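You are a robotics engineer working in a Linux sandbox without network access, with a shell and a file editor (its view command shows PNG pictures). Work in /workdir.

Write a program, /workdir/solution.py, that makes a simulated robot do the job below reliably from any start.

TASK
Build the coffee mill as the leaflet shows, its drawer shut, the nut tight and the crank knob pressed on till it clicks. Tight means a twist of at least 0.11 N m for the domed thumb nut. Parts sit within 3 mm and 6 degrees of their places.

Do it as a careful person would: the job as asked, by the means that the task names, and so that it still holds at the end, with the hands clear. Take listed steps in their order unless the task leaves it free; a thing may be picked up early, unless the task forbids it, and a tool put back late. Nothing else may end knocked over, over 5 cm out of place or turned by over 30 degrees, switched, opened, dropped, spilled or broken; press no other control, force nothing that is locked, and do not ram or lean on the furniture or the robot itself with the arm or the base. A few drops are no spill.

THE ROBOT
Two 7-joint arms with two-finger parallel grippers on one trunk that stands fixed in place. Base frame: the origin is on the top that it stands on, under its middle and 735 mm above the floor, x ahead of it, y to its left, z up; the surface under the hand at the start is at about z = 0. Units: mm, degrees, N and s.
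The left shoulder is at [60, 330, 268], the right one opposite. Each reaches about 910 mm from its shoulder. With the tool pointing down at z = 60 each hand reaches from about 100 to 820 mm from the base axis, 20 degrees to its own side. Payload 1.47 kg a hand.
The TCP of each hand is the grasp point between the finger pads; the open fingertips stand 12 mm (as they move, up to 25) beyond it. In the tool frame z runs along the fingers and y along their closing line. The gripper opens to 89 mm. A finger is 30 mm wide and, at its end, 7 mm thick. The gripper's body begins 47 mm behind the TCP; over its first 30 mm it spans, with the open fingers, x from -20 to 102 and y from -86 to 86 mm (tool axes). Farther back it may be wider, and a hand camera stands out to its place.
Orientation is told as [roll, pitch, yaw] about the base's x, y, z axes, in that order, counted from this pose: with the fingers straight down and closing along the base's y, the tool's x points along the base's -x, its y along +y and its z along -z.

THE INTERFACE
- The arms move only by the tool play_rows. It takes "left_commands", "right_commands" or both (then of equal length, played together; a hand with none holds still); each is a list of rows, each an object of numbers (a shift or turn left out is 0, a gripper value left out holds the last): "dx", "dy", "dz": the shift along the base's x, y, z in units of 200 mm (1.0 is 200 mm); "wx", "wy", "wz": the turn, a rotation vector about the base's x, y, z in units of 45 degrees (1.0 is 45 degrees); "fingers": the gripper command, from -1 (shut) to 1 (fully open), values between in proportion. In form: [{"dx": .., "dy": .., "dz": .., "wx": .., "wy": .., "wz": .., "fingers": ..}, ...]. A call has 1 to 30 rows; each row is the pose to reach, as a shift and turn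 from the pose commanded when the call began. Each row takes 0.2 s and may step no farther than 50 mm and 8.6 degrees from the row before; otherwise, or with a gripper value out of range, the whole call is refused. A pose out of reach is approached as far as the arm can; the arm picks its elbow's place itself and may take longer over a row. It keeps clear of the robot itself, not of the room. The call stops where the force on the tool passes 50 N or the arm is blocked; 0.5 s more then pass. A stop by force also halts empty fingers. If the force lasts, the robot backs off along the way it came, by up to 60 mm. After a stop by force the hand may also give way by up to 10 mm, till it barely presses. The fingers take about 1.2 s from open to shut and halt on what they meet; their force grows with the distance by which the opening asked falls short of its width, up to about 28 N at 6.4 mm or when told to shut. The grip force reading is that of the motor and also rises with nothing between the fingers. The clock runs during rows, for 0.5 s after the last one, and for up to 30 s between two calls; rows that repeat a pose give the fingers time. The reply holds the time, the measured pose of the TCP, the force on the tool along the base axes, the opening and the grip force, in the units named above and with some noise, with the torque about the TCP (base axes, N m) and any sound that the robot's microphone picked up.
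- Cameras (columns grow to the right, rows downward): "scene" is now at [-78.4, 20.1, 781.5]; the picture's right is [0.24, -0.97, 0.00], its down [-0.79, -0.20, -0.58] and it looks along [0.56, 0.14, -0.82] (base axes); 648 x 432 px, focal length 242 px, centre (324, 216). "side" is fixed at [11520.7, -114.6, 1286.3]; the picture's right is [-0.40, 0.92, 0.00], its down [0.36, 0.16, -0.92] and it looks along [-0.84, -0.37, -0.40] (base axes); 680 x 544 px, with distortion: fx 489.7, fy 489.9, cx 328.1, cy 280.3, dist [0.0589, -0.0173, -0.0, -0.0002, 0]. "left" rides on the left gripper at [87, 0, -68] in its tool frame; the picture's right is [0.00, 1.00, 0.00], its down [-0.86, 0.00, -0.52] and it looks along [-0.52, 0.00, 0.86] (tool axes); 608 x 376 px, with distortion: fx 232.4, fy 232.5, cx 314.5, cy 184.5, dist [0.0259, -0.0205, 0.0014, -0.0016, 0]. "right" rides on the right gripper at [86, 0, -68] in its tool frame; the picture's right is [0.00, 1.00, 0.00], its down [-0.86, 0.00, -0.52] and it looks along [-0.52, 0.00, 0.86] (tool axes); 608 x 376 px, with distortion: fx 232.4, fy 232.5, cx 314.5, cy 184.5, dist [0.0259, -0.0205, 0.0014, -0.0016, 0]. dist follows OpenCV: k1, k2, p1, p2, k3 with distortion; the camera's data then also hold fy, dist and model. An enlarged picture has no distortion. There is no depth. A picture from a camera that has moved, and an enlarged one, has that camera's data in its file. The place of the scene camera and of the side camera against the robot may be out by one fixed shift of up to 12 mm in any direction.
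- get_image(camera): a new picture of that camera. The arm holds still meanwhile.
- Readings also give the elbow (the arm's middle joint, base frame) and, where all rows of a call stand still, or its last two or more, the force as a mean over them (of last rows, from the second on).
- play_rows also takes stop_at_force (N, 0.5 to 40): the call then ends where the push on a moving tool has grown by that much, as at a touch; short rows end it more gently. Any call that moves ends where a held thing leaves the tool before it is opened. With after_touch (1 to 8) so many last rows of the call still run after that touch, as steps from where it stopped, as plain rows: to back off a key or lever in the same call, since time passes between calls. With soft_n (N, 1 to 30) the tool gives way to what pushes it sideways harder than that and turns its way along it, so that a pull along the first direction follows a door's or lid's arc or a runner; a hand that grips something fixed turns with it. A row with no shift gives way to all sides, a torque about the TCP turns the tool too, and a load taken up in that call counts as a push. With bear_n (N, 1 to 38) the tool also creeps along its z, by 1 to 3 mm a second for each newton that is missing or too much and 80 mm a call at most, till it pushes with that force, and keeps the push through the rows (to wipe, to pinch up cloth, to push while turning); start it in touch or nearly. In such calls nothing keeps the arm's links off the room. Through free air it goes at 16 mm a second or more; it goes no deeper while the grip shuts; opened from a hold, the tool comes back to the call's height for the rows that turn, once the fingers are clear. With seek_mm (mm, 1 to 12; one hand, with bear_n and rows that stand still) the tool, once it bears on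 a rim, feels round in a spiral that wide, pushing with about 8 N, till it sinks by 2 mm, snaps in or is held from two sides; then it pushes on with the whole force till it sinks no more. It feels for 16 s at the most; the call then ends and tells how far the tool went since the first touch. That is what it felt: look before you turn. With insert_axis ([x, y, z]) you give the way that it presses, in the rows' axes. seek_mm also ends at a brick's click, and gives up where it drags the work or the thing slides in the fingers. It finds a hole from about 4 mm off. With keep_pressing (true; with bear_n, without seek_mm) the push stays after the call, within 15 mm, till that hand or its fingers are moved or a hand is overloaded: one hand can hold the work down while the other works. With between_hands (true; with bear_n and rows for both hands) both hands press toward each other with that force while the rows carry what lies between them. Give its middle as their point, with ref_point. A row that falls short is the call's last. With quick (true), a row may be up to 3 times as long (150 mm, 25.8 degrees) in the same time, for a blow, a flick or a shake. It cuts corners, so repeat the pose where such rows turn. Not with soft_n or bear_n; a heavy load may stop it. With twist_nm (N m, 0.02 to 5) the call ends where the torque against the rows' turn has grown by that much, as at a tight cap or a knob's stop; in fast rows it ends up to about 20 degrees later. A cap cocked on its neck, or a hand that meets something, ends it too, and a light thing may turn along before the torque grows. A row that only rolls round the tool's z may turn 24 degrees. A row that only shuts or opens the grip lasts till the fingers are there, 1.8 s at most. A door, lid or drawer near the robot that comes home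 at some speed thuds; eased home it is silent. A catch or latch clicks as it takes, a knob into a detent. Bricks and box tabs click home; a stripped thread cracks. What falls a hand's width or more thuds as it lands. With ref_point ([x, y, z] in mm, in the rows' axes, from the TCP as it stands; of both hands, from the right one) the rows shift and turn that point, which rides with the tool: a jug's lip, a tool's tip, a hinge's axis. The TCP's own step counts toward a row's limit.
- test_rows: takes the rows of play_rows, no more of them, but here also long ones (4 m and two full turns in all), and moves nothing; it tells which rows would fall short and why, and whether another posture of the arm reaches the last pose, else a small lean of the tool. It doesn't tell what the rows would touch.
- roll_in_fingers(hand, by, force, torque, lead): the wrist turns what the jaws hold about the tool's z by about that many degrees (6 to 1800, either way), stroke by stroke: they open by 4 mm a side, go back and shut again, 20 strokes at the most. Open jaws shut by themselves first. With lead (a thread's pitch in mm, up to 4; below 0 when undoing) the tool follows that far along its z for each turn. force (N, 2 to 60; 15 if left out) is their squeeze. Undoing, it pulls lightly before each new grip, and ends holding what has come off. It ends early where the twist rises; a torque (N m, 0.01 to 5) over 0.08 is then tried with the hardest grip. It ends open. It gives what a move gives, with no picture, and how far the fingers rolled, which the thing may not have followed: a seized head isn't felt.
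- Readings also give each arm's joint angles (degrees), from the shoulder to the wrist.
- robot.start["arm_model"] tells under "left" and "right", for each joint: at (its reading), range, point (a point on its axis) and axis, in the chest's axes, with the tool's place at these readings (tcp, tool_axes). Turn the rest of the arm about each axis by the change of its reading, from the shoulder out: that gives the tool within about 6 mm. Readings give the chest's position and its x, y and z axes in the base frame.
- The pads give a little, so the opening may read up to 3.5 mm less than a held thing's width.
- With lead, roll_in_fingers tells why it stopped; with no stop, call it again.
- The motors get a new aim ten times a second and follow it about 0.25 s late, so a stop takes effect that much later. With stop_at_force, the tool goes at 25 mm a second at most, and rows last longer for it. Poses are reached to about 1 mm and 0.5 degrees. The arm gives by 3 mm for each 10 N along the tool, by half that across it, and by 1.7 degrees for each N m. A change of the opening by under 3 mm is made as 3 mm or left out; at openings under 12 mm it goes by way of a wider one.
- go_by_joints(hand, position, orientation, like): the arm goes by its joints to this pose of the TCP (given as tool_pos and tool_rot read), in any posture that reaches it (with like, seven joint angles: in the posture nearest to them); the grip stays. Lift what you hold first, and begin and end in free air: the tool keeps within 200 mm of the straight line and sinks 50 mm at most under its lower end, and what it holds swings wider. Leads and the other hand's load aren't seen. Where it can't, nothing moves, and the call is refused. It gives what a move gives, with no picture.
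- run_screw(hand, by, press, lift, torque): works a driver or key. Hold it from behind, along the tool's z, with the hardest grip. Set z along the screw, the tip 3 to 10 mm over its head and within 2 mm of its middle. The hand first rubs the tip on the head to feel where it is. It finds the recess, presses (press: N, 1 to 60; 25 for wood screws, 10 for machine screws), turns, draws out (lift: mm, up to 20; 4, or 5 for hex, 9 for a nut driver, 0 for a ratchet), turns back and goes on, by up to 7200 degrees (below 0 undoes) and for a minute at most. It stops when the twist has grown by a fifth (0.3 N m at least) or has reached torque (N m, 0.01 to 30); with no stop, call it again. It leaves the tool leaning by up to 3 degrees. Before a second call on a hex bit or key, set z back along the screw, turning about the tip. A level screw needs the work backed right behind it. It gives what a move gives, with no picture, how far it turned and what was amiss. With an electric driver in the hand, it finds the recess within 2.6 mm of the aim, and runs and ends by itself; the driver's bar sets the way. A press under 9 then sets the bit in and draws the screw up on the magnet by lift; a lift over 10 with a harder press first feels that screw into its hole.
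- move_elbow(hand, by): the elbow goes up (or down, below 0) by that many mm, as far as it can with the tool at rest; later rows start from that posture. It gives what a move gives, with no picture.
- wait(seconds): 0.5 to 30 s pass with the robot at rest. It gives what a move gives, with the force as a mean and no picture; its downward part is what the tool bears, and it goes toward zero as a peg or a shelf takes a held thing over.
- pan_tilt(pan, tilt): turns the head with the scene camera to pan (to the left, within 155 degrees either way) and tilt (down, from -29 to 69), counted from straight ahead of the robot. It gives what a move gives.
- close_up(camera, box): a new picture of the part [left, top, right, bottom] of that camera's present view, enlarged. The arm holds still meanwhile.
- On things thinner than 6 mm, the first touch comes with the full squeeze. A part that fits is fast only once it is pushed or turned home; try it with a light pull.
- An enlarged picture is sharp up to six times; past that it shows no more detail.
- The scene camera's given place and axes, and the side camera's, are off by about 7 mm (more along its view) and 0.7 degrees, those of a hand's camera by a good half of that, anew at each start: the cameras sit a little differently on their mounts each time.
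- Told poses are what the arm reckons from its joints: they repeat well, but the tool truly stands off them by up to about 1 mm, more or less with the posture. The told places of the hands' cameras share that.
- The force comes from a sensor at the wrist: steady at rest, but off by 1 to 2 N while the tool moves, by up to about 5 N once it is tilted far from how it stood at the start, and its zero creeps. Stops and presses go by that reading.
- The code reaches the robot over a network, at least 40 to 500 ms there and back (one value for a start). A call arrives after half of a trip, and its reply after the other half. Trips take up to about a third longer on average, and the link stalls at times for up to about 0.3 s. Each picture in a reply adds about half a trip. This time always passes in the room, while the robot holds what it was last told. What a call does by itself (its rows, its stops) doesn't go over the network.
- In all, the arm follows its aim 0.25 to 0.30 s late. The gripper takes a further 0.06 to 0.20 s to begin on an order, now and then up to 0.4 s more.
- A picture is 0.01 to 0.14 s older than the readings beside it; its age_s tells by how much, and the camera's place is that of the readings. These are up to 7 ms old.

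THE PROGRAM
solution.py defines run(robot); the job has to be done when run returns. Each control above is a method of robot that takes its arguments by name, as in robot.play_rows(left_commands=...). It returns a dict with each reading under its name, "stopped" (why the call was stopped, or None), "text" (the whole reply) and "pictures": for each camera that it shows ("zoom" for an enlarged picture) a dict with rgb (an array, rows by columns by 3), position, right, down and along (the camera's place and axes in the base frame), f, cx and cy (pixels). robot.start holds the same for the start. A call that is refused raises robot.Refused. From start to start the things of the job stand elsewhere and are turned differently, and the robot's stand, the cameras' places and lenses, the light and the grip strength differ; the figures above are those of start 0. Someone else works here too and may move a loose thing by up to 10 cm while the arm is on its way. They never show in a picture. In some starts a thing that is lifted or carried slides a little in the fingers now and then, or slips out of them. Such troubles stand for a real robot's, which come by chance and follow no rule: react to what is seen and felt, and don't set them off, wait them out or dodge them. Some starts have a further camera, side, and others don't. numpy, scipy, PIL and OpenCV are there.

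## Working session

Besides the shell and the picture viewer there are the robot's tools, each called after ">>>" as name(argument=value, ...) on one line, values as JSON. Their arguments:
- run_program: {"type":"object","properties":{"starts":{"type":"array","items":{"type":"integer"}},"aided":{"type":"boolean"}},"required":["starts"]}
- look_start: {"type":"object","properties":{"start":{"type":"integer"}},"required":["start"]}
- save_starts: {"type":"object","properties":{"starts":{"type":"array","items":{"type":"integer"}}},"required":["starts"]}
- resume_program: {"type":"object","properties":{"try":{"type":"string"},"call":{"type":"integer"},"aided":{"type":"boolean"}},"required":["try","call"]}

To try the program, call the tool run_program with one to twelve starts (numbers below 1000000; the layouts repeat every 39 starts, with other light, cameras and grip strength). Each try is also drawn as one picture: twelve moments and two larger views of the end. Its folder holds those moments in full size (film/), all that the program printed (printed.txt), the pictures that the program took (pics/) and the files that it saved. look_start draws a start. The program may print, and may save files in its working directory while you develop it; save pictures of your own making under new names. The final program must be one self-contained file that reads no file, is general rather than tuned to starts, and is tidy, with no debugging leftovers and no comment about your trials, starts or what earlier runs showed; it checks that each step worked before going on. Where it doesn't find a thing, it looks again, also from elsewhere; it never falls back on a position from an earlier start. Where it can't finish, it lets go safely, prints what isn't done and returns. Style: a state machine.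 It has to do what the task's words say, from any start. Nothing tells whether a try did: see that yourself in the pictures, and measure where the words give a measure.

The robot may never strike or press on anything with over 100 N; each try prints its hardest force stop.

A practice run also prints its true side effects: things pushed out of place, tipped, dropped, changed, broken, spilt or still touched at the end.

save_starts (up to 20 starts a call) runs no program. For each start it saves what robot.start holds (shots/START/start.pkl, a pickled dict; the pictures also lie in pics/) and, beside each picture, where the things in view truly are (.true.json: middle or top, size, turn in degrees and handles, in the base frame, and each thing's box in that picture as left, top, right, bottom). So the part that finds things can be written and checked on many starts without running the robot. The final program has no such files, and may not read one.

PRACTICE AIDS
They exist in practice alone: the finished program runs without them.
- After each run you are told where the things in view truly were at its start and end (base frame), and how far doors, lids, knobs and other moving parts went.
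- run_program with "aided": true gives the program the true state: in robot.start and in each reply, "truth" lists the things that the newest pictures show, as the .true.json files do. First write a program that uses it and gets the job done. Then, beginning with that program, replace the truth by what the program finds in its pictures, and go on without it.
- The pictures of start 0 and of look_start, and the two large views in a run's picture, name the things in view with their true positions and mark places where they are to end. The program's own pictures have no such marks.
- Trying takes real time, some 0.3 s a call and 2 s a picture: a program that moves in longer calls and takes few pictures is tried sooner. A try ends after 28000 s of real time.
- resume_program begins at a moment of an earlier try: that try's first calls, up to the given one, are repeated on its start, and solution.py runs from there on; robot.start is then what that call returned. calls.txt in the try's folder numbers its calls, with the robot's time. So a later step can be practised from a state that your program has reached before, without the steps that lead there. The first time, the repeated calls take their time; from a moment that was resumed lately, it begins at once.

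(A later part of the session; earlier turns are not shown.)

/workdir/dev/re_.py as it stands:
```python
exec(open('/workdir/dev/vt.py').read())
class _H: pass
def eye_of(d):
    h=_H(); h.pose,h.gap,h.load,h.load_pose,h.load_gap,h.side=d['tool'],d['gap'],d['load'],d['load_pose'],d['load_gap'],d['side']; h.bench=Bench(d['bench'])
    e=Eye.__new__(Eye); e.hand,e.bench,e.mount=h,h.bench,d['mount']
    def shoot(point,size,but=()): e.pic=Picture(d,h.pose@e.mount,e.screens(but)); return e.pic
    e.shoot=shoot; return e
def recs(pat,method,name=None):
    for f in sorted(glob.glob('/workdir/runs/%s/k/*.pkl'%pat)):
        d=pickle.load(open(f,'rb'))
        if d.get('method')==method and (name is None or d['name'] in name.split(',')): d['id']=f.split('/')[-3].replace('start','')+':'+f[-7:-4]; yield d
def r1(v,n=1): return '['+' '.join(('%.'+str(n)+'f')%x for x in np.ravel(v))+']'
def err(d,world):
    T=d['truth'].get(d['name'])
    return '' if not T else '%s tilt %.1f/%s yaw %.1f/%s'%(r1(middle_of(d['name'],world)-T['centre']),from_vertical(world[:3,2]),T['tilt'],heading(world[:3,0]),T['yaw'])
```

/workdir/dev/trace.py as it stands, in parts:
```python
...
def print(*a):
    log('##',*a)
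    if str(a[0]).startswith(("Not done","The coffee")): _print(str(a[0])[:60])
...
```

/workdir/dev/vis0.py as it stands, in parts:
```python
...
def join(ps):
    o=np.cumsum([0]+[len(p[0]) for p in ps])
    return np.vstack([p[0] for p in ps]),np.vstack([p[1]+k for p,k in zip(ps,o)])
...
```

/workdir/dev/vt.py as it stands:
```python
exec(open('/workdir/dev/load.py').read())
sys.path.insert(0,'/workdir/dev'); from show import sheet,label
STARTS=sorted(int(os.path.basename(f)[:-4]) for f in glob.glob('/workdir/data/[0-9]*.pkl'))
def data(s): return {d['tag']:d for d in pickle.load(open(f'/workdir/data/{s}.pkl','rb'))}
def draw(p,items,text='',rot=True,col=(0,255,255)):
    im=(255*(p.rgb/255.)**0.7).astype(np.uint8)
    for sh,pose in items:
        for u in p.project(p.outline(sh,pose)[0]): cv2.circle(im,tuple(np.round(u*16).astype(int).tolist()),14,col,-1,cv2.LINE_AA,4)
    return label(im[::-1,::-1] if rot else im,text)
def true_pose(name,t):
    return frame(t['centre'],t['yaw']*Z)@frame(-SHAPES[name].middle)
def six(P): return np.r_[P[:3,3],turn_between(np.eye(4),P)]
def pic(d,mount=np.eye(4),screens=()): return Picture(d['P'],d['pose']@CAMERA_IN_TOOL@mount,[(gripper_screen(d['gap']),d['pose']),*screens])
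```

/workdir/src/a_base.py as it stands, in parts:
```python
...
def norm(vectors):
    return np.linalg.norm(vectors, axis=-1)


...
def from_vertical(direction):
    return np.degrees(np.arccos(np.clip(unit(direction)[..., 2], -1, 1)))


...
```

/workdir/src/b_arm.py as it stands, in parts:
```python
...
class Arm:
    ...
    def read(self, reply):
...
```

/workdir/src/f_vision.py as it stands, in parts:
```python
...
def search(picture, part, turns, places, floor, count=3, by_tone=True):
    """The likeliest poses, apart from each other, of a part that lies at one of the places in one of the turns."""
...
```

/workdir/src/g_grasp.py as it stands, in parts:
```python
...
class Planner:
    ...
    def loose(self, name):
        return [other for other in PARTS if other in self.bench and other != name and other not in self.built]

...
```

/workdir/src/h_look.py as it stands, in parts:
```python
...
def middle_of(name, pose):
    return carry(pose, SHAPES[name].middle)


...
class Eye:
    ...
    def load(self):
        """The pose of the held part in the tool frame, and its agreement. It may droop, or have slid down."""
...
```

```bash
cd /workdir && cat > /tmp/t.py <<'EOF'
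exec(open('/workdir/dev/re_.py').read())
import time,sys
t0=time.time(); n=0; bad=0
for d in recs(sys.argv[1],'loose'):
    T=d['truth'].get(d['name'])
    if not T: continue
    e=eye_of(d); name,pose,reach=d['args']
    p0,a0=d['out']
    e0=norm(middle_of(name,p0)-T['centre'])
    if e0>25 and a0<0.55: continue
    p,a=e.loose(name,pose,reach); n+=1
    e1=norm(middle_of(name,p)-T['centre'])
    dt=abs(from_vertical(p[:3,2])-from_vertical(p0[:3,2]))
    if norm(middle_of(name,p)-middle_of(name,p0))>1.0 or dt>3 or abs(a-a0)>0.08:
        print(d['id'],name,reach,'old %.2f'%a0,err(d,p0),'| new %.2f'%a,err(d,p),flush=True)
print(n,time.time()-t0)
EOF
(OMP_NUM_THREADS=1 timeout 560 python3 /tmp/t.py '040*' > /tmp/o40.txt 2>&1 &) ; OMP_NUM_THREADS=1 timeout 560 python3 /tmp/t.py '042*' > /tmp/o42.txt 2>&1; sleep 5; wc -l /tmp/o4*.txt; cat /tmp/o42.txt | cut -c1-200 | head -70
```

```text
   80 /tmp/o40.txt
  125 /tmp/o42.txt
  205 total
042_57:022 drawer 5 old 0.58 [0.4 -1.6 12.3] tilt 101.3/0 yaw 139.0/-30.0 | new 0.50 [3.6 -3.4 10.8] tilt 90.0/0 yaw 57.8/-30.0
042_57:041 lid 5 old 0.46 [1.0 0.8 -9.8] tilt 178.5/0 yaw 179.6/22.0 | new 0.34 [0.6 2.1 -0.0] tilt 180.0/0 yaw 177.9/22.0
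042_57:045 lid 5 old 0.55 [-0.1 0.4 -9.4] tilt 179.7/0 yaw 179.7/22.0 | new 0.49 [-1.7 0.9 -0.0] tilt 180.0/0 yaw 179.9/22.0
042_59:076 knob 8 old 0.84 [-1.1 0.5 -1.2] tilt 76.1/77 yaw -37.0/60.0 | new 0.69 [0.4 -0.2 0.3] tilt 77.4/77 yaw -30.1/60.0
042_60:009 crank 5 old 0.56 [2.3 -0.6 10.6] tilt 8.3/0 yaw -179.8/0.0 | new 0.49 [1.2 -2.0 3.3] tilt 30.0/0 yaw 179.6/0.0
042_60:013 crank 5 old 0.86 [0.3 -0.0 -0.0] tilt 1.8/0 yaw 0.3/0.0 | new 0.71 [0.3 -0.0 -0.0] tilt 1.8/0 yaw 0.3/0.0
042_60:014 crank 5 old 0.86 [0.3 -0.0 -0.1] tilt 1.6/0 yaw 0.3/0.0 | new 0.71 [0.3 -0.0 -0.1] tilt 1.6/0 yaw 0.3/0.0
042_60:030 cone 5 old 0.41 [0.2 3.0 -5.2] tilt 110.9/0 yaw 162.1/-136.0 | new 0.40 [-0.4 3.6 -1.9] tilt 100.2/0 yaw 160.5/-136.0
042_60:034 cone 5 old 0.63 [-0.9 1.4 -23.1] tilt 173.0/0 yaw 177.7/-136.0 | new 0.48 [-0.9 1.4 -23.1] tilt 173.0/0 yaw 177.7/-136.0
042_60:043 cone 5 old 0.49 [-1.6 2.6 -0.3] tilt 79.1/0 yaw -10.6/-136.0 | new 0.35 [-1.1 4.4 -1.9] tilt 100.2/0 yaw 164.2/-136.0
042_60:047 cone 5 old 0.62 [-0.7 3.0 -23.2] tilt 175.1/0 yaw 179.4/-136.0 | new 0.47 [-0.7 3.0 -23.2] tilt 175.1/0 yaw 179.4/-136.0
042_60:050 cone 5 old 0.70 [-1.2 1.3 -12.1] tilt 173.9/0 yaw 179.5/-136.0 | new 0.68 [-3.5 3.2 -0.5] tilt 180.0/0 yaw -179.9/-136.0
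042_60:051 cone 5 old 0.47 [-2.1 2.7 1.3] tilt 79.2/0 yaw -11.2/-136.0 | new 0.35 [-1.6 4.1 -1.9] tilt 100.2/0 yaw 163.9/-136.0
042_60:055 cone 5 old 0.64 [-0.2 0.6 -23.2] tilt 172.7/0 yaw 179.5/-136.0 | new 0.49 [-0.2 0.6 -23.2] tilt 172.7/0 yaw 179.5/-136.0
042_60:059 cone 5 old 0.42 [-1.1 2.6 -2.9] tilt 78.9/0 yaw -16.6/-136.0 | new 0.36 [-1.4 4.0 -1.9] tilt 100.2/0 yaw 163.6/-136.0
042_60:063 cone 5 old 0.60 [-0.3 0.8 -23.0] tilt 174.0/0 yaw 179.3/-136.0 | new 0.45 [-0.3 0.8 -23.0] tilt 174.0/0 yaw 179.3/-136.0
042_60:066 cone 5 old 0.69 [0.3 3.7 -16.2] tilt 173.5/0 yaw -179.9/-136.0 | new 0.69 [-3.4 3.0 -0.5] tilt 180.0/0 yaw -179.9/-136.0
042_60:067 cone 5 old 0.46 [-2.1 2.7 1.7] tilt 79.4/0 yaw -30.9/-136.0 | new 0.39 [-2.2 4.1 -1.9] tilt 100.2/0 yaw 162.1/-136.0
042_60:071 cone 5 old 0.64 [-0.6 4.0 -23.1] tilt 172.0/0 yaw 179.2/-136.0 | new 0.49 [-0.6 4.0 -23.1] tilt 172.0/0 yaw 179.2/-136.0
042_60:079 cone 5 old 0.61 [-0.4 0.6 -23.0] tilt 172.7/0 yaw 179.3/-136.0 | new 0.46 [-0.4 0.6 -23.0] tilt 172.7/0 yaw 179.3/-136.0
042_60:082 cone 5 old 0.69 [-0.1 4.2 -10.7] tilt 173.3/0 yaw 179.6/-136.0 | new 0.67 [-2.8 3.3 -0.5] tilt 180.0/0 yaw -179.9/-136.0
042_60:087 cone 5 old 0.61 [-0.4 0.7 -23.3] tilt 173.2/0 yaw -179.5/-136.0 | new 0.46 [-0.4 0.7 -23.3] tilt 173.2/0 yaw -179.5/-136.0
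042_60:091 cone 5 old 0.39 [-0.9 3.7 -1.5] tilt 78.8/0 yaw -8.1/-136.0 | new 0.34 [-1.4 3.9 -1.9] tilt 100.2/0 yaw 163.3/-136.0
042_60:095 cone 5 old 0.61 [-0.3 0.9 -23.5] tilt 174.0/0 yaw -179.3/-136.0 | new 0.46 [-0.3 0.9 -23.5] tilt 174.0/0 yaw -179.3/-136.0
042_60:098 cone 5 old 0.69 [-1.1 1.2 -11.6] tilt 173.0/0 yaw 179.2/-136.0 | new 0.69 [-3.4 3.2 -0.5] tilt 180.0/0 yaw 179.7/-136.0
042_60:103 cone 5 old 0.62 [-0.4 3.5 -23.1] tilt 173.2/0 yaw 179.3/-136.0 | new 0.47 [-0.4 3.5 -23.1] tilt 173.2/0 yaw 179.3/-136.0
042_60:111 cone 5 old 0.61 [-0.3 0.7 -23.0] tilt 174.1/0 yaw 179.2/-136.0 | new 0.46 [-0.3 0.7 -23.0] tilt 174.1/0 yaw 179.2/-136.0
042_60:114 cone 5 old 0.71 [0.2 4.2 -13.0] tilt 171.6/0 yaw 179.6/-136.0 | new 0.68 [-3.2 3.1 -0.5] tilt 180.0/0 yaw 179.9/-136.0
042_60:119 cone 5 old 0.61 [-0.2 0.8 -23.3] tilt 173.4/0 yaw 179.6/-136.0 | new 0.46 [-0.2 0.8 -23.3] tilt 173.4/0 yaw 179.6/-136.0
042_62:017 knob 5 old 0.44 [-5.4 0.9 6.6] tilt 168.6/77 yaw -179.9/-92.0 | new 0.43 [-5.2 -0.5 5.5] tilt 180.0/77 yaw -179.8/-92.0
042_62:018 knob 5 old 0.51 [-5.9 -1.8 1.1] tilt 15.2/77 yaw 0.5/-92.0 | new 0.48 [-5.3 -0.4 5.5] tilt 0.0/77 yaw 0.4/-92.0
042_62:022 knob 5 old 0.43 [-7.2 -1.0 -3.9] tilt 6.2/77 yaw 2.9/-92.0 | new 0.30 [-10.3 0.9 5.5] tilt 0.0/77 yaw 1.8/-92.0
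042_62:075 crank 5 old 0.46 [-0.6 8.8 -8.5] tilt 33.0/29 yaw 165.2/170.0 | new 0.41 [-0.1 6.7 -0.7] tilt 30.0/29 yaw 170.6/170.0
042_62:087 crank 5 old 0.78 [-1.3 -1.2 -0.7] tilt 3.4/0 yaw 150.1/150.0 | new 0.63 [-1.3 -1.2 -0.7] tilt 3.4/0 yaw 150.1/150.0
042_62:088 crank 5 old 0.78 [-1.4 -1.3 -0.6] tilt 3.6/0 yaw 150.0/150.0 | new 0.63 [-1.4 -1.3 -0.6] tilt 3.6/0 yaw 150.0/150.0
042_63:014 ring burr 5 old 0.40 [5.1 -0.2 15.1] tilt 94.9/0 yaw 150.2/-179.0 | new 0.38 [9.8 -1.8 5.0] tilt 90.0/0 yaw -83.8/-179.0
042_63:015 ring burr 5 old 0.70 [5.0 2.6 -6.7] tilt 179.0/0 yaw 178.7/-179.0 | new 0.56 [2.2 1.1 -0.0] tilt 179.9/0 yaw 177.6/-179.0
042_63:024 setting ring 5 old 0.57 [8.4 5.4 -12.0] tilt 115.2/0 yaw -138.3/-112.0 | new 0.43 [0.3 -1.1 13.0] tilt 90.0/0 yaw -142.0/-112.0
042_63:047 ring burr 5 old 0.87 [3.2 0.8 -16.0] tilt 178.1/0 yaw -174.8/175.0 | new 0.83 [2.2 1.4 -0.0] tilt 180.0/0 yaw -178.8/175.0
042_63:052 ring burr 5 old 0.73 [4.8 -0.8 -6.6] tilt 179.1/0 yaw 175.6/175.0 | new 0.58 [1.9 0.1 -0.1] tilt 179.9/0 yaw 176.7/175.0
042_63:054 ring burr 5 old 0.88 [3.2 0.2 -15.9] tilt 178.3/0 yaw -174.8/175.0 | new 0.83 [2.4 1.0 -0.0] tilt 180.0/0 yaw -177.9/175.0
042_63:056 ring burr 5 old 0.79 [3.5 -1.0 -15.7] tilt 173.6/0 yaw 60.5/175.0 | new 0.84 [2.4 0.9 -0.0] tilt 180.0/0 yaw -178.6/175.0
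042_63:060 ring burr 5 old 0.71 [5.1 -0.5 -6.6] tilt 179.1/0 yaw 175.3/175.0 | new 0.58 [2.2 0.3 -0.0] tilt 179.9/0 yaw 177.2/175.0
042_63:061 ring burr 5 old 0.55 [6.4 -0.8 7.0] tilt 25.0/0 yaw 165.3/175.0 | new 0.76 [1.4 0.4 0.0] tilt 0.1/0 yaw -1.1/175.0
042_63:062 ring burr 5 old 0.54 [12.5 -2.4 5.7] tilt 54.8/0 yaw 177.2/175.0 | new 0.39 [12.5 -2.4 5.7] tilt 54.8/0 yaw 177.2/175.0
042_63:063 ring burr 5 old 0.45 [12.6 -2.0 8.9] tilt 70.0/0 yaw 167.9/175.0 | new 0.35 [13.6 -2.0 5.0] tilt 90.0/0 yaw 162.3/175.0
042_63:064 ring burr 5 old 0.55 [13.3 -2.1 9.1] tilt 114.9/0 yaw 165.9/175.0 | new 0.42 [8.9 -1.7 5.0] tilt 90.0/0 yaw 165.4/175.0
042_63:065 ring burr 5 old 0.54 [7.9 -0.1 -0.5] tilt 145.7/0 yaw 171.9/175.0 | new 0.50 [2.2 0.3 -0.0] tilt 179.9/0 yaw -178.8/175.0
042_63:068 ring burr 5 old 0.80 [0.6 0.1 -16.4] tilt 178.4/0 yaw -179.2/102.0 | new 0.74 [0.8 0.7 0.0] tilt 180.0/0 yaw -179.4/102.0
042_63:073 ring burr 5 old 0.71 [5.0 0.3 -7.0] tilt 179.0/0 yaw -179.4/102.0 | new 0.58 [1.7 0.4 -0.0] tilt 179.9/0 yaw -179.9/102.0
042_63:118 knob 5 old 0.46 [-2.4 -3.2 -3.2] tilt 8.5/77 yaw -1.7/-33.0 | new 0.45 [-2.8 -3.2 5.5] tilt 0.0/77 yaw -0.0/-33.0
042_63:123 knob 5 old 0.52 [-4.3 -1.0 1.9] tilt 13.7/78 yaw 1.8/-103.0 | new 0.48 [-3.3 -1.6 5.5] tilt 0.0/78 yaw 1.0/-103.0
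042_63:124 knob 5 old 0.44 [-2.6 -2.9 6.0] tilt 171.0/78 yaw -179.6/-103.0 | new 0.43 [-3.0 -2.1 5.5] tilt 180.0/78 yaw -179.4/-103.0
042_63:142 knob 5 old 0.75 [0.3 3.2 -13.1] tilt 10.2/180 yaw -0.2/-85.0 | new 0.72 [-1.1 2.7 -0.5] tilt 0.0/180 yaw -0.2/-85.0
042_63:147 knob 5 old 0.56 [4.0 7.1 -11.5] tilt 61.8/180 yaw -130.5/-85.0 | new 0.56 [4.2 6.1 -5.7] tilt 77.4/180 yaw -126.2/-85.0
042_63:148 knob 5 old 0.50 [1.1 0.4 -10.8] tilt 11.7/180 yaw -6.1/-85.0 | new 0.42 [-1.8 -2.5 -0.5] tilt 0.0/180 yaw -2.2/-85.0
042_63:154 knob 8 old 0.94 [-1.2 1.3 -1.0] tilt 1.8/2 yaw 168.5/101.0 | new 0.83 [-1.1 1.3 -0.9] tilt 1.9/2 yaw 172.5/101.0
042_64:013 ring burr 5 old 0.69 [2.4 -1.5 -6.0] tilt 177.8/0 yaw 179.1/-56.0 | new 0.56 [0.8 -0.7 -0.0] tilt 179.9/0 yaw 177.6/-56.0
042_64:017 ring burr 5 old 0.90 [1.7 -0.8 -1.7] tilt 2.6/0 yaw -67.5/-56.0 | new 0.97 [1.0 -0.8 -0.0] tilt 0.1/0 yaw 0.1/-56.0
042_64:018 ring burr 5 old 0.55 [-157.0 -149.8 106.9] tilt 70.1/0 yaw 48.0/-56.0 | new 0.54 [-161.6 -155.7 94.7] tilt 67.6/0 yaw 46.0/-56.0
042_64:022 ring burr 5 old 0.57 [2.5 -1.3 -6.2] tilt 177.7/0 yaw -179.3/-56.0 | new 0.54 [1.0 -0.5 -0.0] tilt 179.9/0 yaw -179.2/-56.0
042_64:023 ring burr 5 old 0.60 [4.9 -2.6 7.0] tilt 25.0/0 yaw 151.7/-56.0 | new 0.70 [0.4 -0.2 -0.2] tilt 0.1/0 yaw 0.2/-56.0
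042_64:024 ring burr 5 old 0.55 [11.2 -6.1 4.4] tilt 56.1/0 yaw 166.7/-56.0 | new 0.40 [11.2 -6.1 4.4] tilt 56.1/0 yaw 166.7/-56.0
042_64:025 ring burr 5 old 0.41 [7.7 -4.3 8.9] tilt 70.0/0 yaw -29.6/-56.0 | new 0.38 [7.0 -4.0 5.0] tilt 90.0/0 yaw 144.9/-56.0
042_64:026 ring burr 5 old 0.57 [10.0 -5.4 9.1] tilt 115.0/0 yaw 151.8/-56.0 | new 0.41 [7.1 -3.9 5.0] tilt 90.0/0 yaw 153.8/-56.0
042_64:027 ring burr 5 old 0.50 [6.0 -4.5 -1.3] tilt 143.9/0 yaw 142.0/-56.0 | new 0.53 [1.0 -0.6 -0.0] tilt 180.0/0 yaw 175.9/-56.0
042_64:049 cone 5 old 0.49 [-2.1 0.4 -18.9] tilt 174.8/0 yaw -176.9/94.0 | new 0.46 [-4.2 2.2 -0.5] tilt 180.0/0 yaw 179.5/94.0
042_64:056 cone 5 old 0.51 [-2.4 0.5 -17.7] tilt 174.8/0 yaw -177.6/94.0 | new 0.45 [-4.4 2.3 -0.5] tilt 180.0/0 yaw -179.9/94.0
042_64:063 cone 5 old 0.47 [-2.8 0.3 -15.9] tilt 173.1/0 yaw 179.3/94.0 | new 0.45 [-4.3 2.5 -0.5] tilt 180.0/0 yaw 179.5/94.0
042_64:067 cone 5 old 0.36 [-2.2 1.1 -0.4] tilt 79.3/0 yaw -47.4/94.0 | new 0.36 [-2.3 1.9 -1.9] tilt 100.2/0 yaw 144.7/94.0
```

```bash
cd /workdir && tail -1 /tmp/o40.txt /tmp/o42.txt; grep -h ' 8 old' /tmp/o4[02].txt | cut -c1-190; echo; python3 - <<'EOF'
import re
for f in ('/tmp/o40.txt','/tmp/o42.txt'):
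    for l in open(f):
        m=re.search(r' 5 old ([\d.]+) \[(.*?)\].*new ([\d.]+) \[(.*?)\]',l)
        if m:
            e0=sum(float(x)**2 for x in m[2].split())**.5; e1=sum(float(x)**2 for x in m[4].split())**.5
            if e0<3.5 and float(m[1])>0.65 and float(m[3])<float(m[1])-0.03: print(l[:190].strip())
EOF
```

```text
040_46:072 nut 8 old 0.85 [1.4 0.1 0.0] tilt 0.0/0 yaw 0.0/100.0 | new 0.85 [-0.1 -0.1 -0.1] tilt 0.0/0 yaw -0.9/100.0
040_50:075 nut 8 old 0.83 [-0.5 -2.9 0.0] tilt 0.0/0 yaw 0.0/66.0 | new 0.83 [-0.1 1.1 0.0] tilt 0.0/0 yaw -0.1/66.0
040_54:069 ring burr 8 old 1.00 [-0.2 1.3 -0.7] tilt 20.6/20 yaw -157.7/112.0 | new 0.90 [0.2 1.2 -0.4] tilt 22.1/20 yaw -157.7/112.0
040_54:097 nut 8 old 0.95 [-2.3 0.5 0.0] tilt 0.0/0 yaw 0.0/-34.0 | new 0.95 [0.1 0.2 -0.0] tilt 0.0/0 yaw 0.4/-34.0
040_55:083 nut 8 old 0.82 [-0.1 -1.5 0.0] tilt 0.0/0 yaw 0.0/72.0 | new 0.82 [-0.3 0.1 0.0] tilt 0.0/0 yaw 3.5/72.0
040_56:015 nut 8 old 1.00 [0.5 -0.6 0.0] tilt 0.0/0 yaw 0.0/61.0 | new 1.00 [0.0 0.6 -0.0] tilt 0.0/0 yaw -1.3/61.0
040_56:080 nut 8 old 1.00 [0.7 -0.8 0.0] tilt 0.0/0 yaw 0.0/62.0 | new 1.00 [0.1 0.4 0.0] tilt 0.0/0 yaw 1.8/62.0
040_59:062 knob 8 old 0.85 [-1.1 0.6 -1.0] tilt 76.1/77 yaw -38.7/60.0 | new 0.75 [0.2 0.0 0.3] tilt 77.3/77 yaw -30.2/60.0
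040_61:065 nut 8 old 0.96 [-0.4 1.4 0.0] tilt 0.0/0 yaw 0.0/65.0 | new 0.96 [-0.5 0.2 -0.0] tilt 0.0/0 yaw 2.3/65.0
040_61:073 knob 8 old 0.87 [1.9 -0.1 -3.7] tilt 76.5/77 yaw 151.3/-95.0 | new 0.87 [1.3 -0.7 0.2] tilt 77.3/77 yaw -178.7/-95.0
040_61:081 knob 8 old 0.79 [2.6 -0.1 -2.0] tilt 76.0/77 yaw 154.9/-95.0 | new 0.64 [2.6 -0.1 -2.0] tilt 76.0/77 yaw 154.9/-95.0
040_61:088 knob 8 old 0.84 [2.4 -0.0 -3.4] tilt 76.0/77 yaw 148.9/-95.0 | new 0.82 [1.5 -0.5 0.2] tilt 77.3/77 yaw -178.5/-95.0
040_61:089 knob 8 old 0.93 [2.7 -0.2 -3.4] tilt 76.0/77 yaw 148.6/-95.0 | new 0.76 [1.2 -0.3 0.3] tilt 77.4/77 yaw -178.9/-95.0
040_62:006 nut 8 old 0.88 [-1.3 -1.9 0.0] tilt 0.0/0 yaw 0.0/113.0 | new 0.88 [-1.2 -0.7 0.0] tilt 0.0/0 yaw 0.9/113.0
042_59:076 knob 8 old 0.84 [-1.1 0.5 -1.2] tilt 76.1/77 yaw -37.0/60.0 | new 0.69 [0.4 -0.2 0.3] tilt 77.4/77 yaw -30.1/60.0
042_63:154 knob 8 old 0.94 [-1.2 1.3 -1.0] tilt 1.8/2 yaw 168.5/101.0 | new 0.83 [-1.1 1.3 -0.9] tilt 1.9/2 yaw 172.5/101.0
042_65:092 knob 8 old 0.79 [2.1 -0.5 -1.8] tilt 76.7/77 yaw 178.9/-92.0 | new 0.77 [0.2 -0.2 0.1] tilt 77.3/77 yaw 179.3/-92.0
042_71:165 ring burr 8 old 0.91 [1.9 0.2 -0.1] tilt 8.4/0 yaw -173.8/113.0 | new 0.90 [0.2 -0.4 -0.2] tilt 0.1/0 yaw 0.4/113.0
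042_71:166 ring burr 8 old 0.84 [2.1 -0.1 -0.2] tilt 8.3/0 yaw 170.9/113.0 | new 0.82 [0.2 -0.2 -0.1] tilt 0.1/0 yaw -0.0/113.0
042_71:167 ring burr 8 old 0.87 [0.2 1.1 -0.4] tilt 8.3/0 yaw -169.0/113.0 | new 0.82 [-1.5 0.2 -0.2] tilt 0.0/0 yaw 0.6/113.0
042_71:168 ring burr 8 old 0.84 [2.1 -0.1 -0.5] tilt 8.3/0 yaw 170.0/113.0 | new 0.83 [0.1 -0.2 -0.1] tilt 0.1/0 yaw -0.2/113.0
042_71:169 ring burr 8 old 0.83 [0.4 1.2 -0.7] tilt 8.3/0 yaw -163.6/113.0 | new 0.80 [-1.2 0.1 -0.2] tilt 0.0/0 yaw -0.7/113.0
042_71:170 ring burr 8 old 0.86 [2.0 0.1 -0.6] tilt 8.2/0 yaw 174.7/113.0 | new 0.85 [0.1 -0.2 -0.1] tilt 0.1/0 yaw 0.9/113.0
042_71:171 ring burr 8 old 0.81 [0.4 1.2 -0.8] tilt 8.2/0 yaw -162.5/113.0 | new 0.79 [-1.2 0.0 -0.2] tilt 0.0/0 yaw 1.0/113.0
042_71:172 ring burr 8 old 0.86 [2.3 0.1 -0.8] tilt 8.1/0 yaw 178.1/113.0 | new 0.84 [0.3 -0.2 -0.1] tilt 0.1/0 yaw 0.4/113.0

040_50:023 crank 5 old 0.79 [-1.0 -0.4 1.0] tilt 17.7/0 yaw -1.8/0.0 | new 0.72 [-0.9 -2.2 3.3] tilt 30.0/0 yaw 0.2/0.0
040_51:076 crank 5 old 0.79 [0.1 -0.1 0.4] tilt 0.5/0 yaw -149.7/-150.0 | new 0.64 [0.1 -0.1 0.4] tilt 0.5/0 yaw -149.7/-150.0
040_51:077 crank 5 old 0.80 [0.1 -0.1 0.2] tilt 0.4/0 yaw -149.7/-150.0 | new 0.65 [0.1 -0.1 0.2] tilt 0.4/0 yaw -149.7/-150.0
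040_55:012 ring burr 5 old 0.86 [-0.1 -1.0 0.5] tilt 2.7/0 yaw 3.9/139.0 | new 0.71 [-0.1 -1.0 0.5] tilt 2.7/0 yaw 3.9/139.0
040_55:024 crank 5 old 0.80 [-1.2 -0.3 0.5] tilt 1.0/0 yaw 180.0/180.0 | new 0.65 [-1.2 -0.3 0.5] tilt 1.0/0 yaw 180.0/180.0
040_56:014 ring burr 5 old 0.66 [0.5 0.4 -3.2] tilt 177.7/0 yaw -175.4/160.0 | new 0.62 [-0.3 0.2 -0.1] tilt 179.8/0 yaw -177.6/160.0
042_60:013 crank 5 old 0.86 [0.3 -0.0 -0.0] tilt 1.8/0 yaw 0.3/0.0 | new 0.71 [0.3 -0.0 -0.0] tilt 1.8/0 yaw 0.3/0.0
042_60:014 crank 5 old 0.86 [0.3 -0.0 -0.1] tilt 1.6/0 yaw 0.3/0.0 | new 0.71 [0.3 -0.0 -0.1] tilt 1.6/0 yaw 0.3/0.0
042_62:087 crank 5 old 0.78 [-1.3 -1.2 -0.7] tilt 3.4/0 yaw 150.1/150.0 | new 0.63 [-1.3 -1.2 -0.7] tilt 3.4/0 yaw 150.1/150.0
042_62:088 crank 5 old 0.78 [-1.4 -1.3 -0.6] tilt 3.6/0 yaw 150.0/150.0 | new 0.63 [-1.4 -1.3 -0.6] tilt 3.6/0 yaw 150.0/150.0
042_71:053 crank 5 old 0.90 [0.4 -0.2 0.3] tilt 3.9/0 yaw 60.1/60.0 | new 0.75 [0.4 -0.2 0.3] tilt 3.9/0 yaw 60.1/60.0
042_71:060 crank 5 old 0.76 [-1.8 0.9 0.3] tilt 17.0/0 yaw 61.7/60.0 | new 0.72 [-3.7 1.7 3.3] tilt 30.0/0 yaw 60.1/60.0tail: option used in invalid context -- 1
```

```bash
cd /workdir && cat src/f_vision.py
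```

```text
# ---------------------------------------------------------------- pictures

LYING = (3, 3, 0.1, 0.1, 0.1, 5)
LEANING = (4, 4, 5, 12, 12, 6)


def sample(image, pixels):
    """The image's values at pixels of the shape (rows, columns, 2)."""
    return cv2.remap(image, pixels.astype(np.float32), None, cv2.INTER_LINEAR, borderMode=cv2.BORDER_REPLICATE)


def blurred(image, sigma):
    return cv2.GaussianBlur(image, (0, 0), sigma)


class Picture:
    """An undistorted picture, taken from `pose`. `screens` are shapes, with their poses, that may hide things."""

    def __init__(self, data, pose, screens=()):
        self.rgb, self.pose, self.screens = data['rgb'].astype(np.float32), pose, list(screens)
        self.focal, self.centre = data['f'], np.array([data['cx'], data['cy']]) - 0.5
        self.shades = blurred(np.sqrt(self.rgb + 4), 0.8)

    def project(self, points):
        local = carry(inverse(self.pose), points)
        return self.focal * local[..., :2] / np.maximum(local[..., 2:], 1) + self.centre

    def contains(self, pixels, margin=4):
        return ((pixels > margin) & (pixels < np.array(self.rgb.shape[1::-1]) - margin)).all(-1)

    def scale(self, point):
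        """Pixels to the millimetre at this point."""
        return self.focal / norm(point - self.pose[:3, 3])

    def shows(self, points):
        shown = self.contains(self.project(points))
        for shape, pose in self.screens:
            local, eye = carry(inverse(pose), points), carry(inverse(pose), self.pose[:3, 3])
            near = shown & (norm(np.cross(unit(local - eye), shape.middle - eye)) < shape.radius)
            if near.any():
                shown[near] = ~shape.hides(eye, local[near])
        return shown

    def covered(self, height):
        """The pixels that show a screen which stands higher than that."""
        cover = np.zeros(self.rgb.shape[:2], np.uint8)
        cover[0, 0] = 1
        for screen, pose in self.screens:
            for corners in (carry(pose, solid.corners) for solid in screen.solids):
                if corners[:, 2].max() > height:
                    cv2.fillConvexPoly(cover, cv2.convexHull(self.project(corners).astype(np.int32)), 1)
        return cover > 0

    def outline(self, shape, pose):
        """The samples of the outline that are in view, and the edges' runs there."""
        points, runs = shape.outline(carry(inverse(pose), self.pose[:3, 3]))
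        points, runs = carry(pose, points), runs @ pose[:3, :3].T
        shown = self.shows(points)
        return points[shown], runs[shown]

    def normals(self, points, runs):
        """The normals of these runs in the picture, and their lengths in pixels."""
        runs = self.project(points + runs / 2) - self.project(points - runs / 2)
        return unit(runs) @ [[0, -1], [1, 0]], norm(runs)

    def contrast(self, points, normals, lengths, reach):
        """The strength of the edge across each normal, at whole pixels from -reach to reach."""
        steps, tangents = np.arange(-reach - 1, reach + 2), normals @ [[0, 1], [-1, 0]]
        lines = self.project(points)[:, None] + normals[:, None] * steps[:, None]
        along = (tangents * np.maximum(lengths, 4)[:, None])[:, None]
        shades = np.mean([sample(self.shades, lines + share * along) for share in (-0.5, -0.25, 0, 0.25, 0.5)], 0)
        return norm(shades[:, 2:] - shades[:, :-2])

    @cached_property
    def tints(self):
        """Hue (red over green) and lightness against those of the felt, which is the greenest thing in view."""
        logs = np.log(blurred(self.rgb, 1.3) + 6)
        hue, light = logs[..., 0] - logs[..., 1], logs[..., 1]
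        felt = hue <= np.percentile(hue, 6)
        return np.dstack([hue - np.median(hue[felt]), light - np.median(light[felt])])

    @cached_property
    def whiteness(self):
        return np.log(blurred(self.rgb[..., 2], 1.0) + 20)

    def tone_map(self, tone):
        """How well each pixel suits a part of this tone; from 0 to 1."""
        hue, light = self.tints[..., 0], self.tints[..., 1]
        warm, dark = np.clip((hue - 0.12) / 0.1, 0, 1), np.clip((-light - 0.3) / 0.3, 0, 1)
        pale = warm * np.clip((0.6 - hue) / 0.15, 0, 1)
        return {'warm': warm, 'red': np.clip((hue - 0.4) / 0.15, 0, 1), 'dark': np.maximum(dark, 0.5 * pale),
                'steel': np.maximum(pale, 0.6 * dark)}[tone]

    def edge_maps(self, slack):
        """For eight directions of the normal, how clear an edge lies within `slack` pixels; from 0 to 1."""
        across, down = (cv2.Sobel(self.shades, -1, *order, scale=0.25) for order in ((1, 0), (0, 1)))
        disc, maps = cv2.getStructuringElement(cv2.MORPH_ELLIPSE, (2 * int(slack) + 1,) * 2), []
        offsets = np.mgrid[-6:7, -6:7]
        for angle in np.arange(8) * np.pi / 8:
            cos, sin = np.cos(angle), np.sin(angle)
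            streak = np.exp(-(offsets[1] * cos + offsets[0] * sin) ** 2 / 0.6 - (offsets ** 2).sum(0) / 18)
            normal, tangent = (norm(cv2.filter2D(slope, -1, streak / streak.sum()))
                               for slope in (across * cos + down * sin, down * cos - across * sin))
            clear = np.clip((normal - 1.5 * tangent - 0.3) / 0.9, 0, 1).astype(np.float32)
            maps.append(blurred(cv2.dilate(clear, disc), 0.4 + 0.4 * slack))
        return np.array(maps)

    def pixels(self, points, shifts):
        """Row and column of each point after each shift; the picture's corner stands for all that is outside."""
        local = carry(inverse(self.pose), points).astype(np.float32) + (shifts @ self.pose[:3, :3]).astype(np.float32)[:, None]
        columns, rows = (self.focal * local[..., i] / local[..., 2] + (self.centre[i] + 0.5) for i in (0, 1))
        inside = (rows >= 0) & (rows < self.rgb.shape[0]) & (columns >= 0) & (columns < self.rgb.shape[1])
        return (rows * inside).astype(int), (columns * inside).astype(int)

    def likeness(self, maps, points, runs, shifts):
        """How well the edge maps match an outline after each shift."""
        normals, lengths = self.normals(points, runs)
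        directions = np.round(heading(normals) / 22.5).astype(int) % 8
        return maps[(directions, *self.pixels(points, shifts))] @ lengths / (lengths.sum() + 1e-6)

    def mirror_likeness(self, pose, shifts):
        """How well the picture shows the nut's dome after each shift."""
        centre = carry(pose, DOME_CENTRE)
        view = unit(self.pose[:3, 3] - centre)
        side = unit(np.cross(view, X))
        axes = np.array([side, np.cross(view, side), view])
        return np.maximum(self.mirrored_felt(centre, axes, shifts), self.mirrored_lamps(centre, axes, shifts))

    def mirrored_felt(self, centre, axes, shifts):
        """A dome on the felt is green where it mirrors the felt, and only there."""
        disc = grid(*[np.linspace(-1.35, 1.35, 19)] * 2) @ axes[:2]
        disc, view = disc[norm(disc) < 1.36], axes[2]
        facing = np.sqrt(np.maximum(1 - norm(disc) ** 2, 0))
        rise = 2 * facing * (disc[:, 2] + facing * view[2]) - view[2]
        shines = np.clip(rise / 0.3 + 1.5, 0, 1)
        seen = np.clip((self.tints[..., 0][self.pixels(centre + DOME_RADIUS * disc, shifts)] - 0.15) / 0.12, 0, 1)
        return 1.1 * seen @ (shines / shines.sum() - (1 - shines) / (1 - shines).sum())

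    def mirrored_lamps(self, centre, axes, shifts):
        """Wherever a dome stands, it is whiter than all round it where it mirrors the ceiling."""
        spot = centre + DOME_RADIUS * unit(axes[2] + Z)
        circle = np.array([spin[:2, 0] for spin in over(Z, *range(0, 360, 30))]) @ axes[:2]
        inner, outer = (self.whiteness[self.pixels(spot + ring, shifts)]
                        for ring in (np.vstack([2.2 * circle[::2], 4.4 * circle[1::2]]), 12 * circle))
        peak = np.sort(inner, 1)[:, 6:].mean(1)
        return np.minimum(1.15 * (peak - outer.max(1)), 0.65 * (inner.mean(1) - outer.mean(1))).clip(max=0.85)

    def agreement(self, shape, pose):
        """The share of the visible outline that lies on edges of the picture; rare directions count for more."""
        points, runs = self.outline(shape, pose)
        normals, lengths = self.normals(points, runs)
        if not len(points):
            return 0.0
        near = int(0.35 * self.scale(pose[:3, 3])) + 1
        strength = self.contrast(points, normals, lengths, 3 * near + 2)
        on_edge = strength[:, 2 * near + 2:4 * near + 3].max(1)
        directions = np.round(heading(normals) / 45).astype(int) % 4
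        weights = lengths / np.sqrt(np.bincount(directions, lengths)[directions] + 1e-6)
        return np.clip((on_edge - 1.2 * np.median(strength, 1) - 0.1) / 0.4, 0, 1) @ weights / weights.sum()

    def edge_errors(self, shape, pose, reach):
        """How far the picture's edges lie off the outline, in pixels: the points, the errors, their weights and
        how they change with a shift of each point."""
        points, runs = self.outline(shape, pose)
        normals, lengths = self.normals(points, runs)
        if not len(points):
            return points, lengths, lengths, points
        reach = int(reach * self.scale(pose[:3, 3])) + 3
        strength = self.contrast(points, normals, lengths, reach)
        before, middle, after = strength[:, :-2], strength[:, 1:-1], strength[:, 2:]
        steps = np.arange(1 - reach, reach)
        peaks = np.where((middle > before) & (middle >= after), middle, 0)
        best = np.arange(len(points)), (np.minimum(peaks, 3) * np.exp(-(steps / reach) ** 2)).argmax(1)
        errors = steps[best[1]] + np.clip((before - after)[best] / (2 * (before - 2 * middle + after)[best] - 1e-9), -1, 1)
        weights = np.clip((peaks[best] - 0.25) / 1.2, 0, 1) * np.minimum(lengths / 8, 1)
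        local = carry(inverse(self.pose), points)
        slopes = np.c_[normals, -(normals * local[:, :2]).sum(1) / local[:, 2]] * self.focal / local[:, 2:]
        return points, errors, weights, slopes @ self.pose[:3, :3].T


def pose_rates(pose, points, slopes):
    """How edge errors change with a shift and a turn (degrees) of the pose along and about its own axes."""
    return np.hstack([slopes @ pose[:3, :3], np.radians(np.cross(points - pose[:3, 3], slopes)) @ pose[:3, :3]])


def robust_step(rates, errors, weights, spread, offset, width):
    """The change of the parameters that explains most errors, held to a prior that lies `offset` behind."""
    step, stiffness = np.zeros(len(spread)), 1 / np.square(spread)
    for _ in range(6):
        trust = weights / (1 + ((errors - rates @ step) / width) ** 2)
        step = np.linalg.solve(rates.T @ (rates * trust[:, None]) + np.diag(stiffness), rates.T @ (trust * errors) - stiffness * offset)
    return step


def fit(shape, pose, picture, spread, about=None, reaches=(2, 1.5, 1, 0.6, 0.4)):
    """Moves the shape onto the picture's edges. `spread` is how far it may be off, along and about the axes of `about`."""
    about = frame(carry(pose, shape.middle)) if about is None else about
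    within, moved = inverse(about) @ pose, np.zeros(6)
    for reach in reaches:
        points, errors, weights, slopes = picture.edge_errors(shape, about @ within, reach)
        width = 0.6 + 0.25 * reach * picture.scale(pose[:3, 3])
        step = robust_step(pose_rates(about, points, slopes), errors, weights, spread, moved, width)
        about, moved = about @ frame(step[:3], step[3:]), moved + step
    return about @ within


def seek(picture, shape, poses, shifts, spread, about=None):
    """The pose that fits best, sought at all shifts from each of the poses, and its agreement with the picture."""
    maps, found = picture.edge_maps(0.9 * picture.scale(poses[0][:3, 3])), []
    for pose in poses:
        points, runs = picture.outline(shape, pose)
        if len(points):
            every = slice(None, None, len(points) // 150 + 1)
            match = picture.likeness(maps, points[every], runs[every], shifts)
            found.append((match.max(), shifted(pose, shifts[match.argmax()])))
    fits = [fit(shape, pose, picture, spread, about) for _, pose in sorted(found, key=lambda entry: -entry[0])[:2]]
    return max([(pose, picture.agreement(shape, pose)) for pose in fits] or [(poses[0], 0.0)], key=lambda entry: entry[1])


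def seek_mirror(picture, shape, pose, reach):
    """Like `seek`, for the nut: it is found by what it mirrors. From close by its edges tell its place and attitude; they
    are faint when it stands."""
    shifts = square(reach, 0.5)
    match = picture.mirror_likeness(pose, shifts)
    pose = shifted(pose, shifts[match.argmax()])
    if match.max() < 0.45:
        return pose, 0.0
    yaws = [0] if abs(pose[2, 2]) > 0.9 else range(0, 360, 15)
    fitted, agreement = seek(picture, shape, [turned_about(pose, carry(pose, shape.middle), yaw * Z) for yaw in yaws], square(6, 1), LYING)
    if pose[2, 2] < 0.9:
        return fitted, agreement
    return (pose, min(match.max(), 1)) if picture.scale(pose[:3, 3]) < 5 else (fitted, min(agreement + 0.15, 1))


def resting(shape, turn, at, floor):
    """The pose in which the shape, so turned, lies on the floor with its middle over `at`."""
    pose = turn @ frame(-shape.middle)
    return shifted(pose, (at[0], at[1], floor - carry(pose, shape.corners)[:, 2].min()))


def grid(*axes):
    return np.stack(np.meshgrid(*axes, indexing='ij'), -1).reshape(-1, len(axes))


def square(reach, step, height=0.0):
    """Shifts over a level square, and up and down by `height`."""
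    steps, levels = (step * np.arange(-int(far / step), int(far / step) + 1) for far in (reach, height))
    return grid(steps, steps, levels)


def find_board(picture):
    """The board's pose, from its felt and the easel's place on it; and how well that fits, from 0 to 1."""
    xs, ys, near = np.arange(0, 1300, 5), np.arange(-800, 800, 5), np.arange(-520, 521, 5)
    pixels = picture.project(grid(xs, ys, [BOARD_HEIGHT])).reshape(len(xs), len(ys), 2)
    green = np.clip(2 - sample(picture.tints[..., 0], pixels) / 0.08, -1, 1) * picture.contains(pixels)
    found = []
    for yaw in range(0, 360, 2):
        local = carry(spun(-yaw * Z), grid(near, near, [0]))[:, :2]
        outside = box_distance(local, BOARD_HALF)
        easel = box_distance(local - ON_BOARD['easel'][:2, 3] - (0, 90), (212, 90)) < 0
        pattern = np.select([easel, outside < 0, outside < 40], [-1.0, 1.0, -1.0]) * np.where(outside > -40, 2, 1)
        match = cv2.filter2D(green, -1, pattern.reshape(len(near), -1) / np.abs(pattern).sum(), borderType=cv2.BORDER_CONSTANT)
        row, column = np.unravel_index(match.argmax(), match.shape)
        found.append((match.max(), xs[row], ys[column], yaw))
    match, x, y, yaw = max(found)
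    return frame((x, y, BOARD_HEIGHT), yaw * Z), match


def search(picture, part, turns, places, floor, count=3, by_tone=True):
    """The likeliest poses, apart from each other, of a part that lies at one of the places in one of the turns."""
    shape, slack = part.shape, 1.6 * picture.scale(np.r_[places.mean(0), floor])
    maps = np.vstack([picture.edge_maps(slack), np.maximum(picture.tone_map(part.tone), not by_tone)[None]])
    maps[:, picture.covered(floor + (1 if part.is_mirror else 0.2))] = 0.3
    tiles, found = np.round(places / 90), []
    for tile in np.unique(tiles, axis=0):
        offsets = np.c_[places - 90 * tile, np.zeros(len(places))][(tiles == tile).all(1)]
        for turn in turns:
            pose = resting(part.shape, turn, 90 * tile, floor)
            suits = maps[8][picture.pixels(carry(pose, [shape.middle] if part.is_mirror else shape.skin[:30]), offsets)].mean(1)
            if suits.max() > 0.4:
                points, runs = shape.sketch(carry(inverse(pose), picture.pose[:3, 3]))
                shifts = offsets[suits > 0.4]
                match = picture.mirror_likeness(pose, shifts) if part.is_mirror else (
                    picture.likeness(maps, carry(pose, points), runs @ pose[:3, :3].T, shifts) * np.sqrt(suits[suits > 0.4]))
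                found.append((match.max(), shifted(pose, shifts[match.argmax()])))
    chosen = []
    for match, pose in sorted(found, key=lambda entry: -entry[0]):
        if len(chosen) < count and all(norm(carry(pose, shape.skin[0]) - carry(other, shape.skin[0])) > 12 for _, other in chosen):
            chosen.append((match, pose))
    return chosen
```

```bash
cd /workdir && cat > /tmp/t.py <<'EOF'
exec(open('/workdir/dev/re_.py').read())
import time,sys,collections
R=collections.defaultdict(list)
for d in recs(sys.argv[1],'loose'):
    T=d['truth'].get(d['name'])
    name,pose,reach=d['args']
    if not T or reach!=8: continue
    e=eye_of(d); p,a=e.loose(name,pose,reach)
    R[name].append((round(a,2),round(norm(middle_of(name,p)-T['centre']),1),d['id']))
pickle.dump(dict(R),open(sys.argv[2],'wb'))
EOF
(OMP_NUM_THREADS=1 timeout 560 python3 /tmp/t.py '0[34][07]*' /tmp/r1.pkl &) ; OMP_NUM_THREADS=1 timeout 560 python3 /tmp/t.py '042*' /tmp/r2.pkl; sleep 45; python3 - <<'EOF'
import pickle
a,b=[pickle.load(open(f'/tmp/r{i}.pkl','rb')) for i in (1,2)]
for n in b:
    L=sorted(a.get(n,[])+b[n]); print(n,len(L),' '.join('%.2f/%.1f/%s'%x for x in L[:8]))
    print('    worst err',' '.join('%.2f/%.1f/%s'%x for x in sorted(L,key=lambda x:-x[1])[:4]))
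EOF
```

```text
Traceback (most recent call last):
  File "<stdin>", line 2, in <module>
FileNotFoundError: [Errno 2] No such file or directory: '/tmp/r1.pkl'
```

```bash
cd /workdir && sleep 100; ls /tmp/r?.pkl; python3 - <<'EOF'
import pickle
a,b=[pickle.load(open(f'/tmp/r{i}.pkl','rb')) for i in (1,2)]
for n in b:
    L=sorted(a.get(n,[])+b[n]); print(n,len(L),' '.join('%.2f/%.1f/%s'%x for x in L[:8]))
    print('    worst err',' '.join('%.2f/%.1f/%s'%x for x in sorted(L,key=lambda x:-x[1])[:4]))
EOF
```

```text
/tmp/r1.pkl
/tmp/r2.pkl
drawer 50 0.63/0.9/030_1:006 0.66/0.5/037_27:072 0.67/3.8/030_1:018 0.68/1.0/040_55:027 0.68/1.2/040_46:006 0.68/3.4/030_1:024 0.68/3.7/030_1:054 0.68/3.8/030_1:012
    worst err 0.69/4.1/030_1:030 0.68/3.9/030_1:048 0.69/3.9/030_1:042 0.67/3.8/030_1:018
lid 33 0.91/0.9/037_19:043 0.92/0.9/042_62:055 0.92/1.1/040_62:055 0.94/0.1/040_54:079 0.94/0.4/037_4:044 0.94/0.5/040_56:062 0.94/1.2/037_6:029 0.95/0.7/040_61:047
    worst err 0.98/1.9/040_50:057 0.96/1.8/042_68:051 0.96/1.4/042_65:064 0.95/1.3/042_70:058
spindle 33 0.72/0.5/037_19:022 0.74/1.3/040_59:015 0.76/0.7/042_64:037 0.77/0.6/040_61:026 0.77/1.2/042_59:027 0.79/0.5/037_14:044 0.79/1.4/042_69:031 0.79/2.1/042_60:035
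    worst err 0.79/2.1/042_60:035 0.80/2.0/042_68:023 0.79/1.4/042_69:031 0.74/1.3/040_59:015
cone 35 0.06/88.2/042_64:042 0.09/59.2/040_46:029 0.76/0.4/030_5:020 0.78/0.5/037_14:049 0.79/0.6/040_46:038 0.84/0.6/040_57:069 0.84/0.6/042_57:052 0.85/0.5/037_10:020
    worst err 0.06/88.2/042_64:042 0.09/59.2/040_46:029 0.87/3.3/042_60:026 0.88/2.2/042_68:028
ring burr 50 0.09/90.4/037_9:033 0.76/0.8/042_70:016 0.79/1.2/042_71:171 0.79/9.8/042_68:034 0.80/0.7/037_19:033 0.80/1.3/042_71:169 0.80/1.4/042_68:041 0.81/0.6/037_27:028
    worst err 0.09/90.4/037_9:033 0.79/9.8/042_68:034 0.82/1.5/042_71:167 0.80/1.4/042_68:041
hopper 28 0.98/0.3/037_4:039 0.98/0.3/040_57:090 0.98/0.9/042_69:047 0.98/1.4/042_68:046 0.98/1.8/042_63:079 0.99/0.3/040_56:057 0.99/0.4/037_14:060 0.99/0.4/042_59:043
    worst err 0.99/1.9/040_50:052 0.98/1.8/042_63:079 0.98/1.4/042_68:046 0.99/1.3/042_65:059
setting ring 30 0.83/0.1/040_56:068 0.84/0.4/040_55:071 0.85/0.7/040_51:062 0.85/1.3/042_62:061 0.85/1.4/042_63:090 0.85/2.0/042_63:016 0.86/0.3/042_69:067 0.86/0.8/042_70:064
    worst err 0.85/2.0/042_63:016 0.88/1.6/037_9:059 0.85/1.4/042_63:090 0.85/1.3/042_62:061
crank 54 0.58/6.8/037_19:055 0.61/6.0/037_27:047 0.65/5.0/042_62:067 0.68/4.8/040_62:067 0.69/6.0/037_27:048 0.83/4.9/042_63:096 0.84/1.0/040_51:068 0.85/1.3/040_50:015
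    worst err 0.58/6.8/037_19:055 0.61/6.0/037_27:047 0.69/6.0/037_27:048 0.94/5.3/037_10:048
nut 31 0.72/1.7/042_62:097 0.77/0.4/037_9:071 0.80/0.6/037_6:006 0.82/0.3/040_55:083 0.82/1.4/042_68:069 0.83/0.2/037_19:006 0.83/0.8/037_19:085 0.83/1.1/040_50:075
    worst err 0.72/1.7/042_62:097 0.82/1.4/042_68:069 0.85/1.3/042_62:006 0.88/1.3/040_62:006
knob 46 0.64/3.3/040_61:081 0.65/0.9/037_9:087 0.69/0.6/042_59:076 0.75/0.3/040_59:062 0.76/1.3/040_61:089 0.77/0.3/042_65:092 0.82/1.6/040_61:088 0.83/1.9/042_63:154
    worst err 0.64/3.3/040_61:081 0.95/2.9/042_63:129 0.97/2.5/042_63:120 0.99/2.4/042_63:111
```

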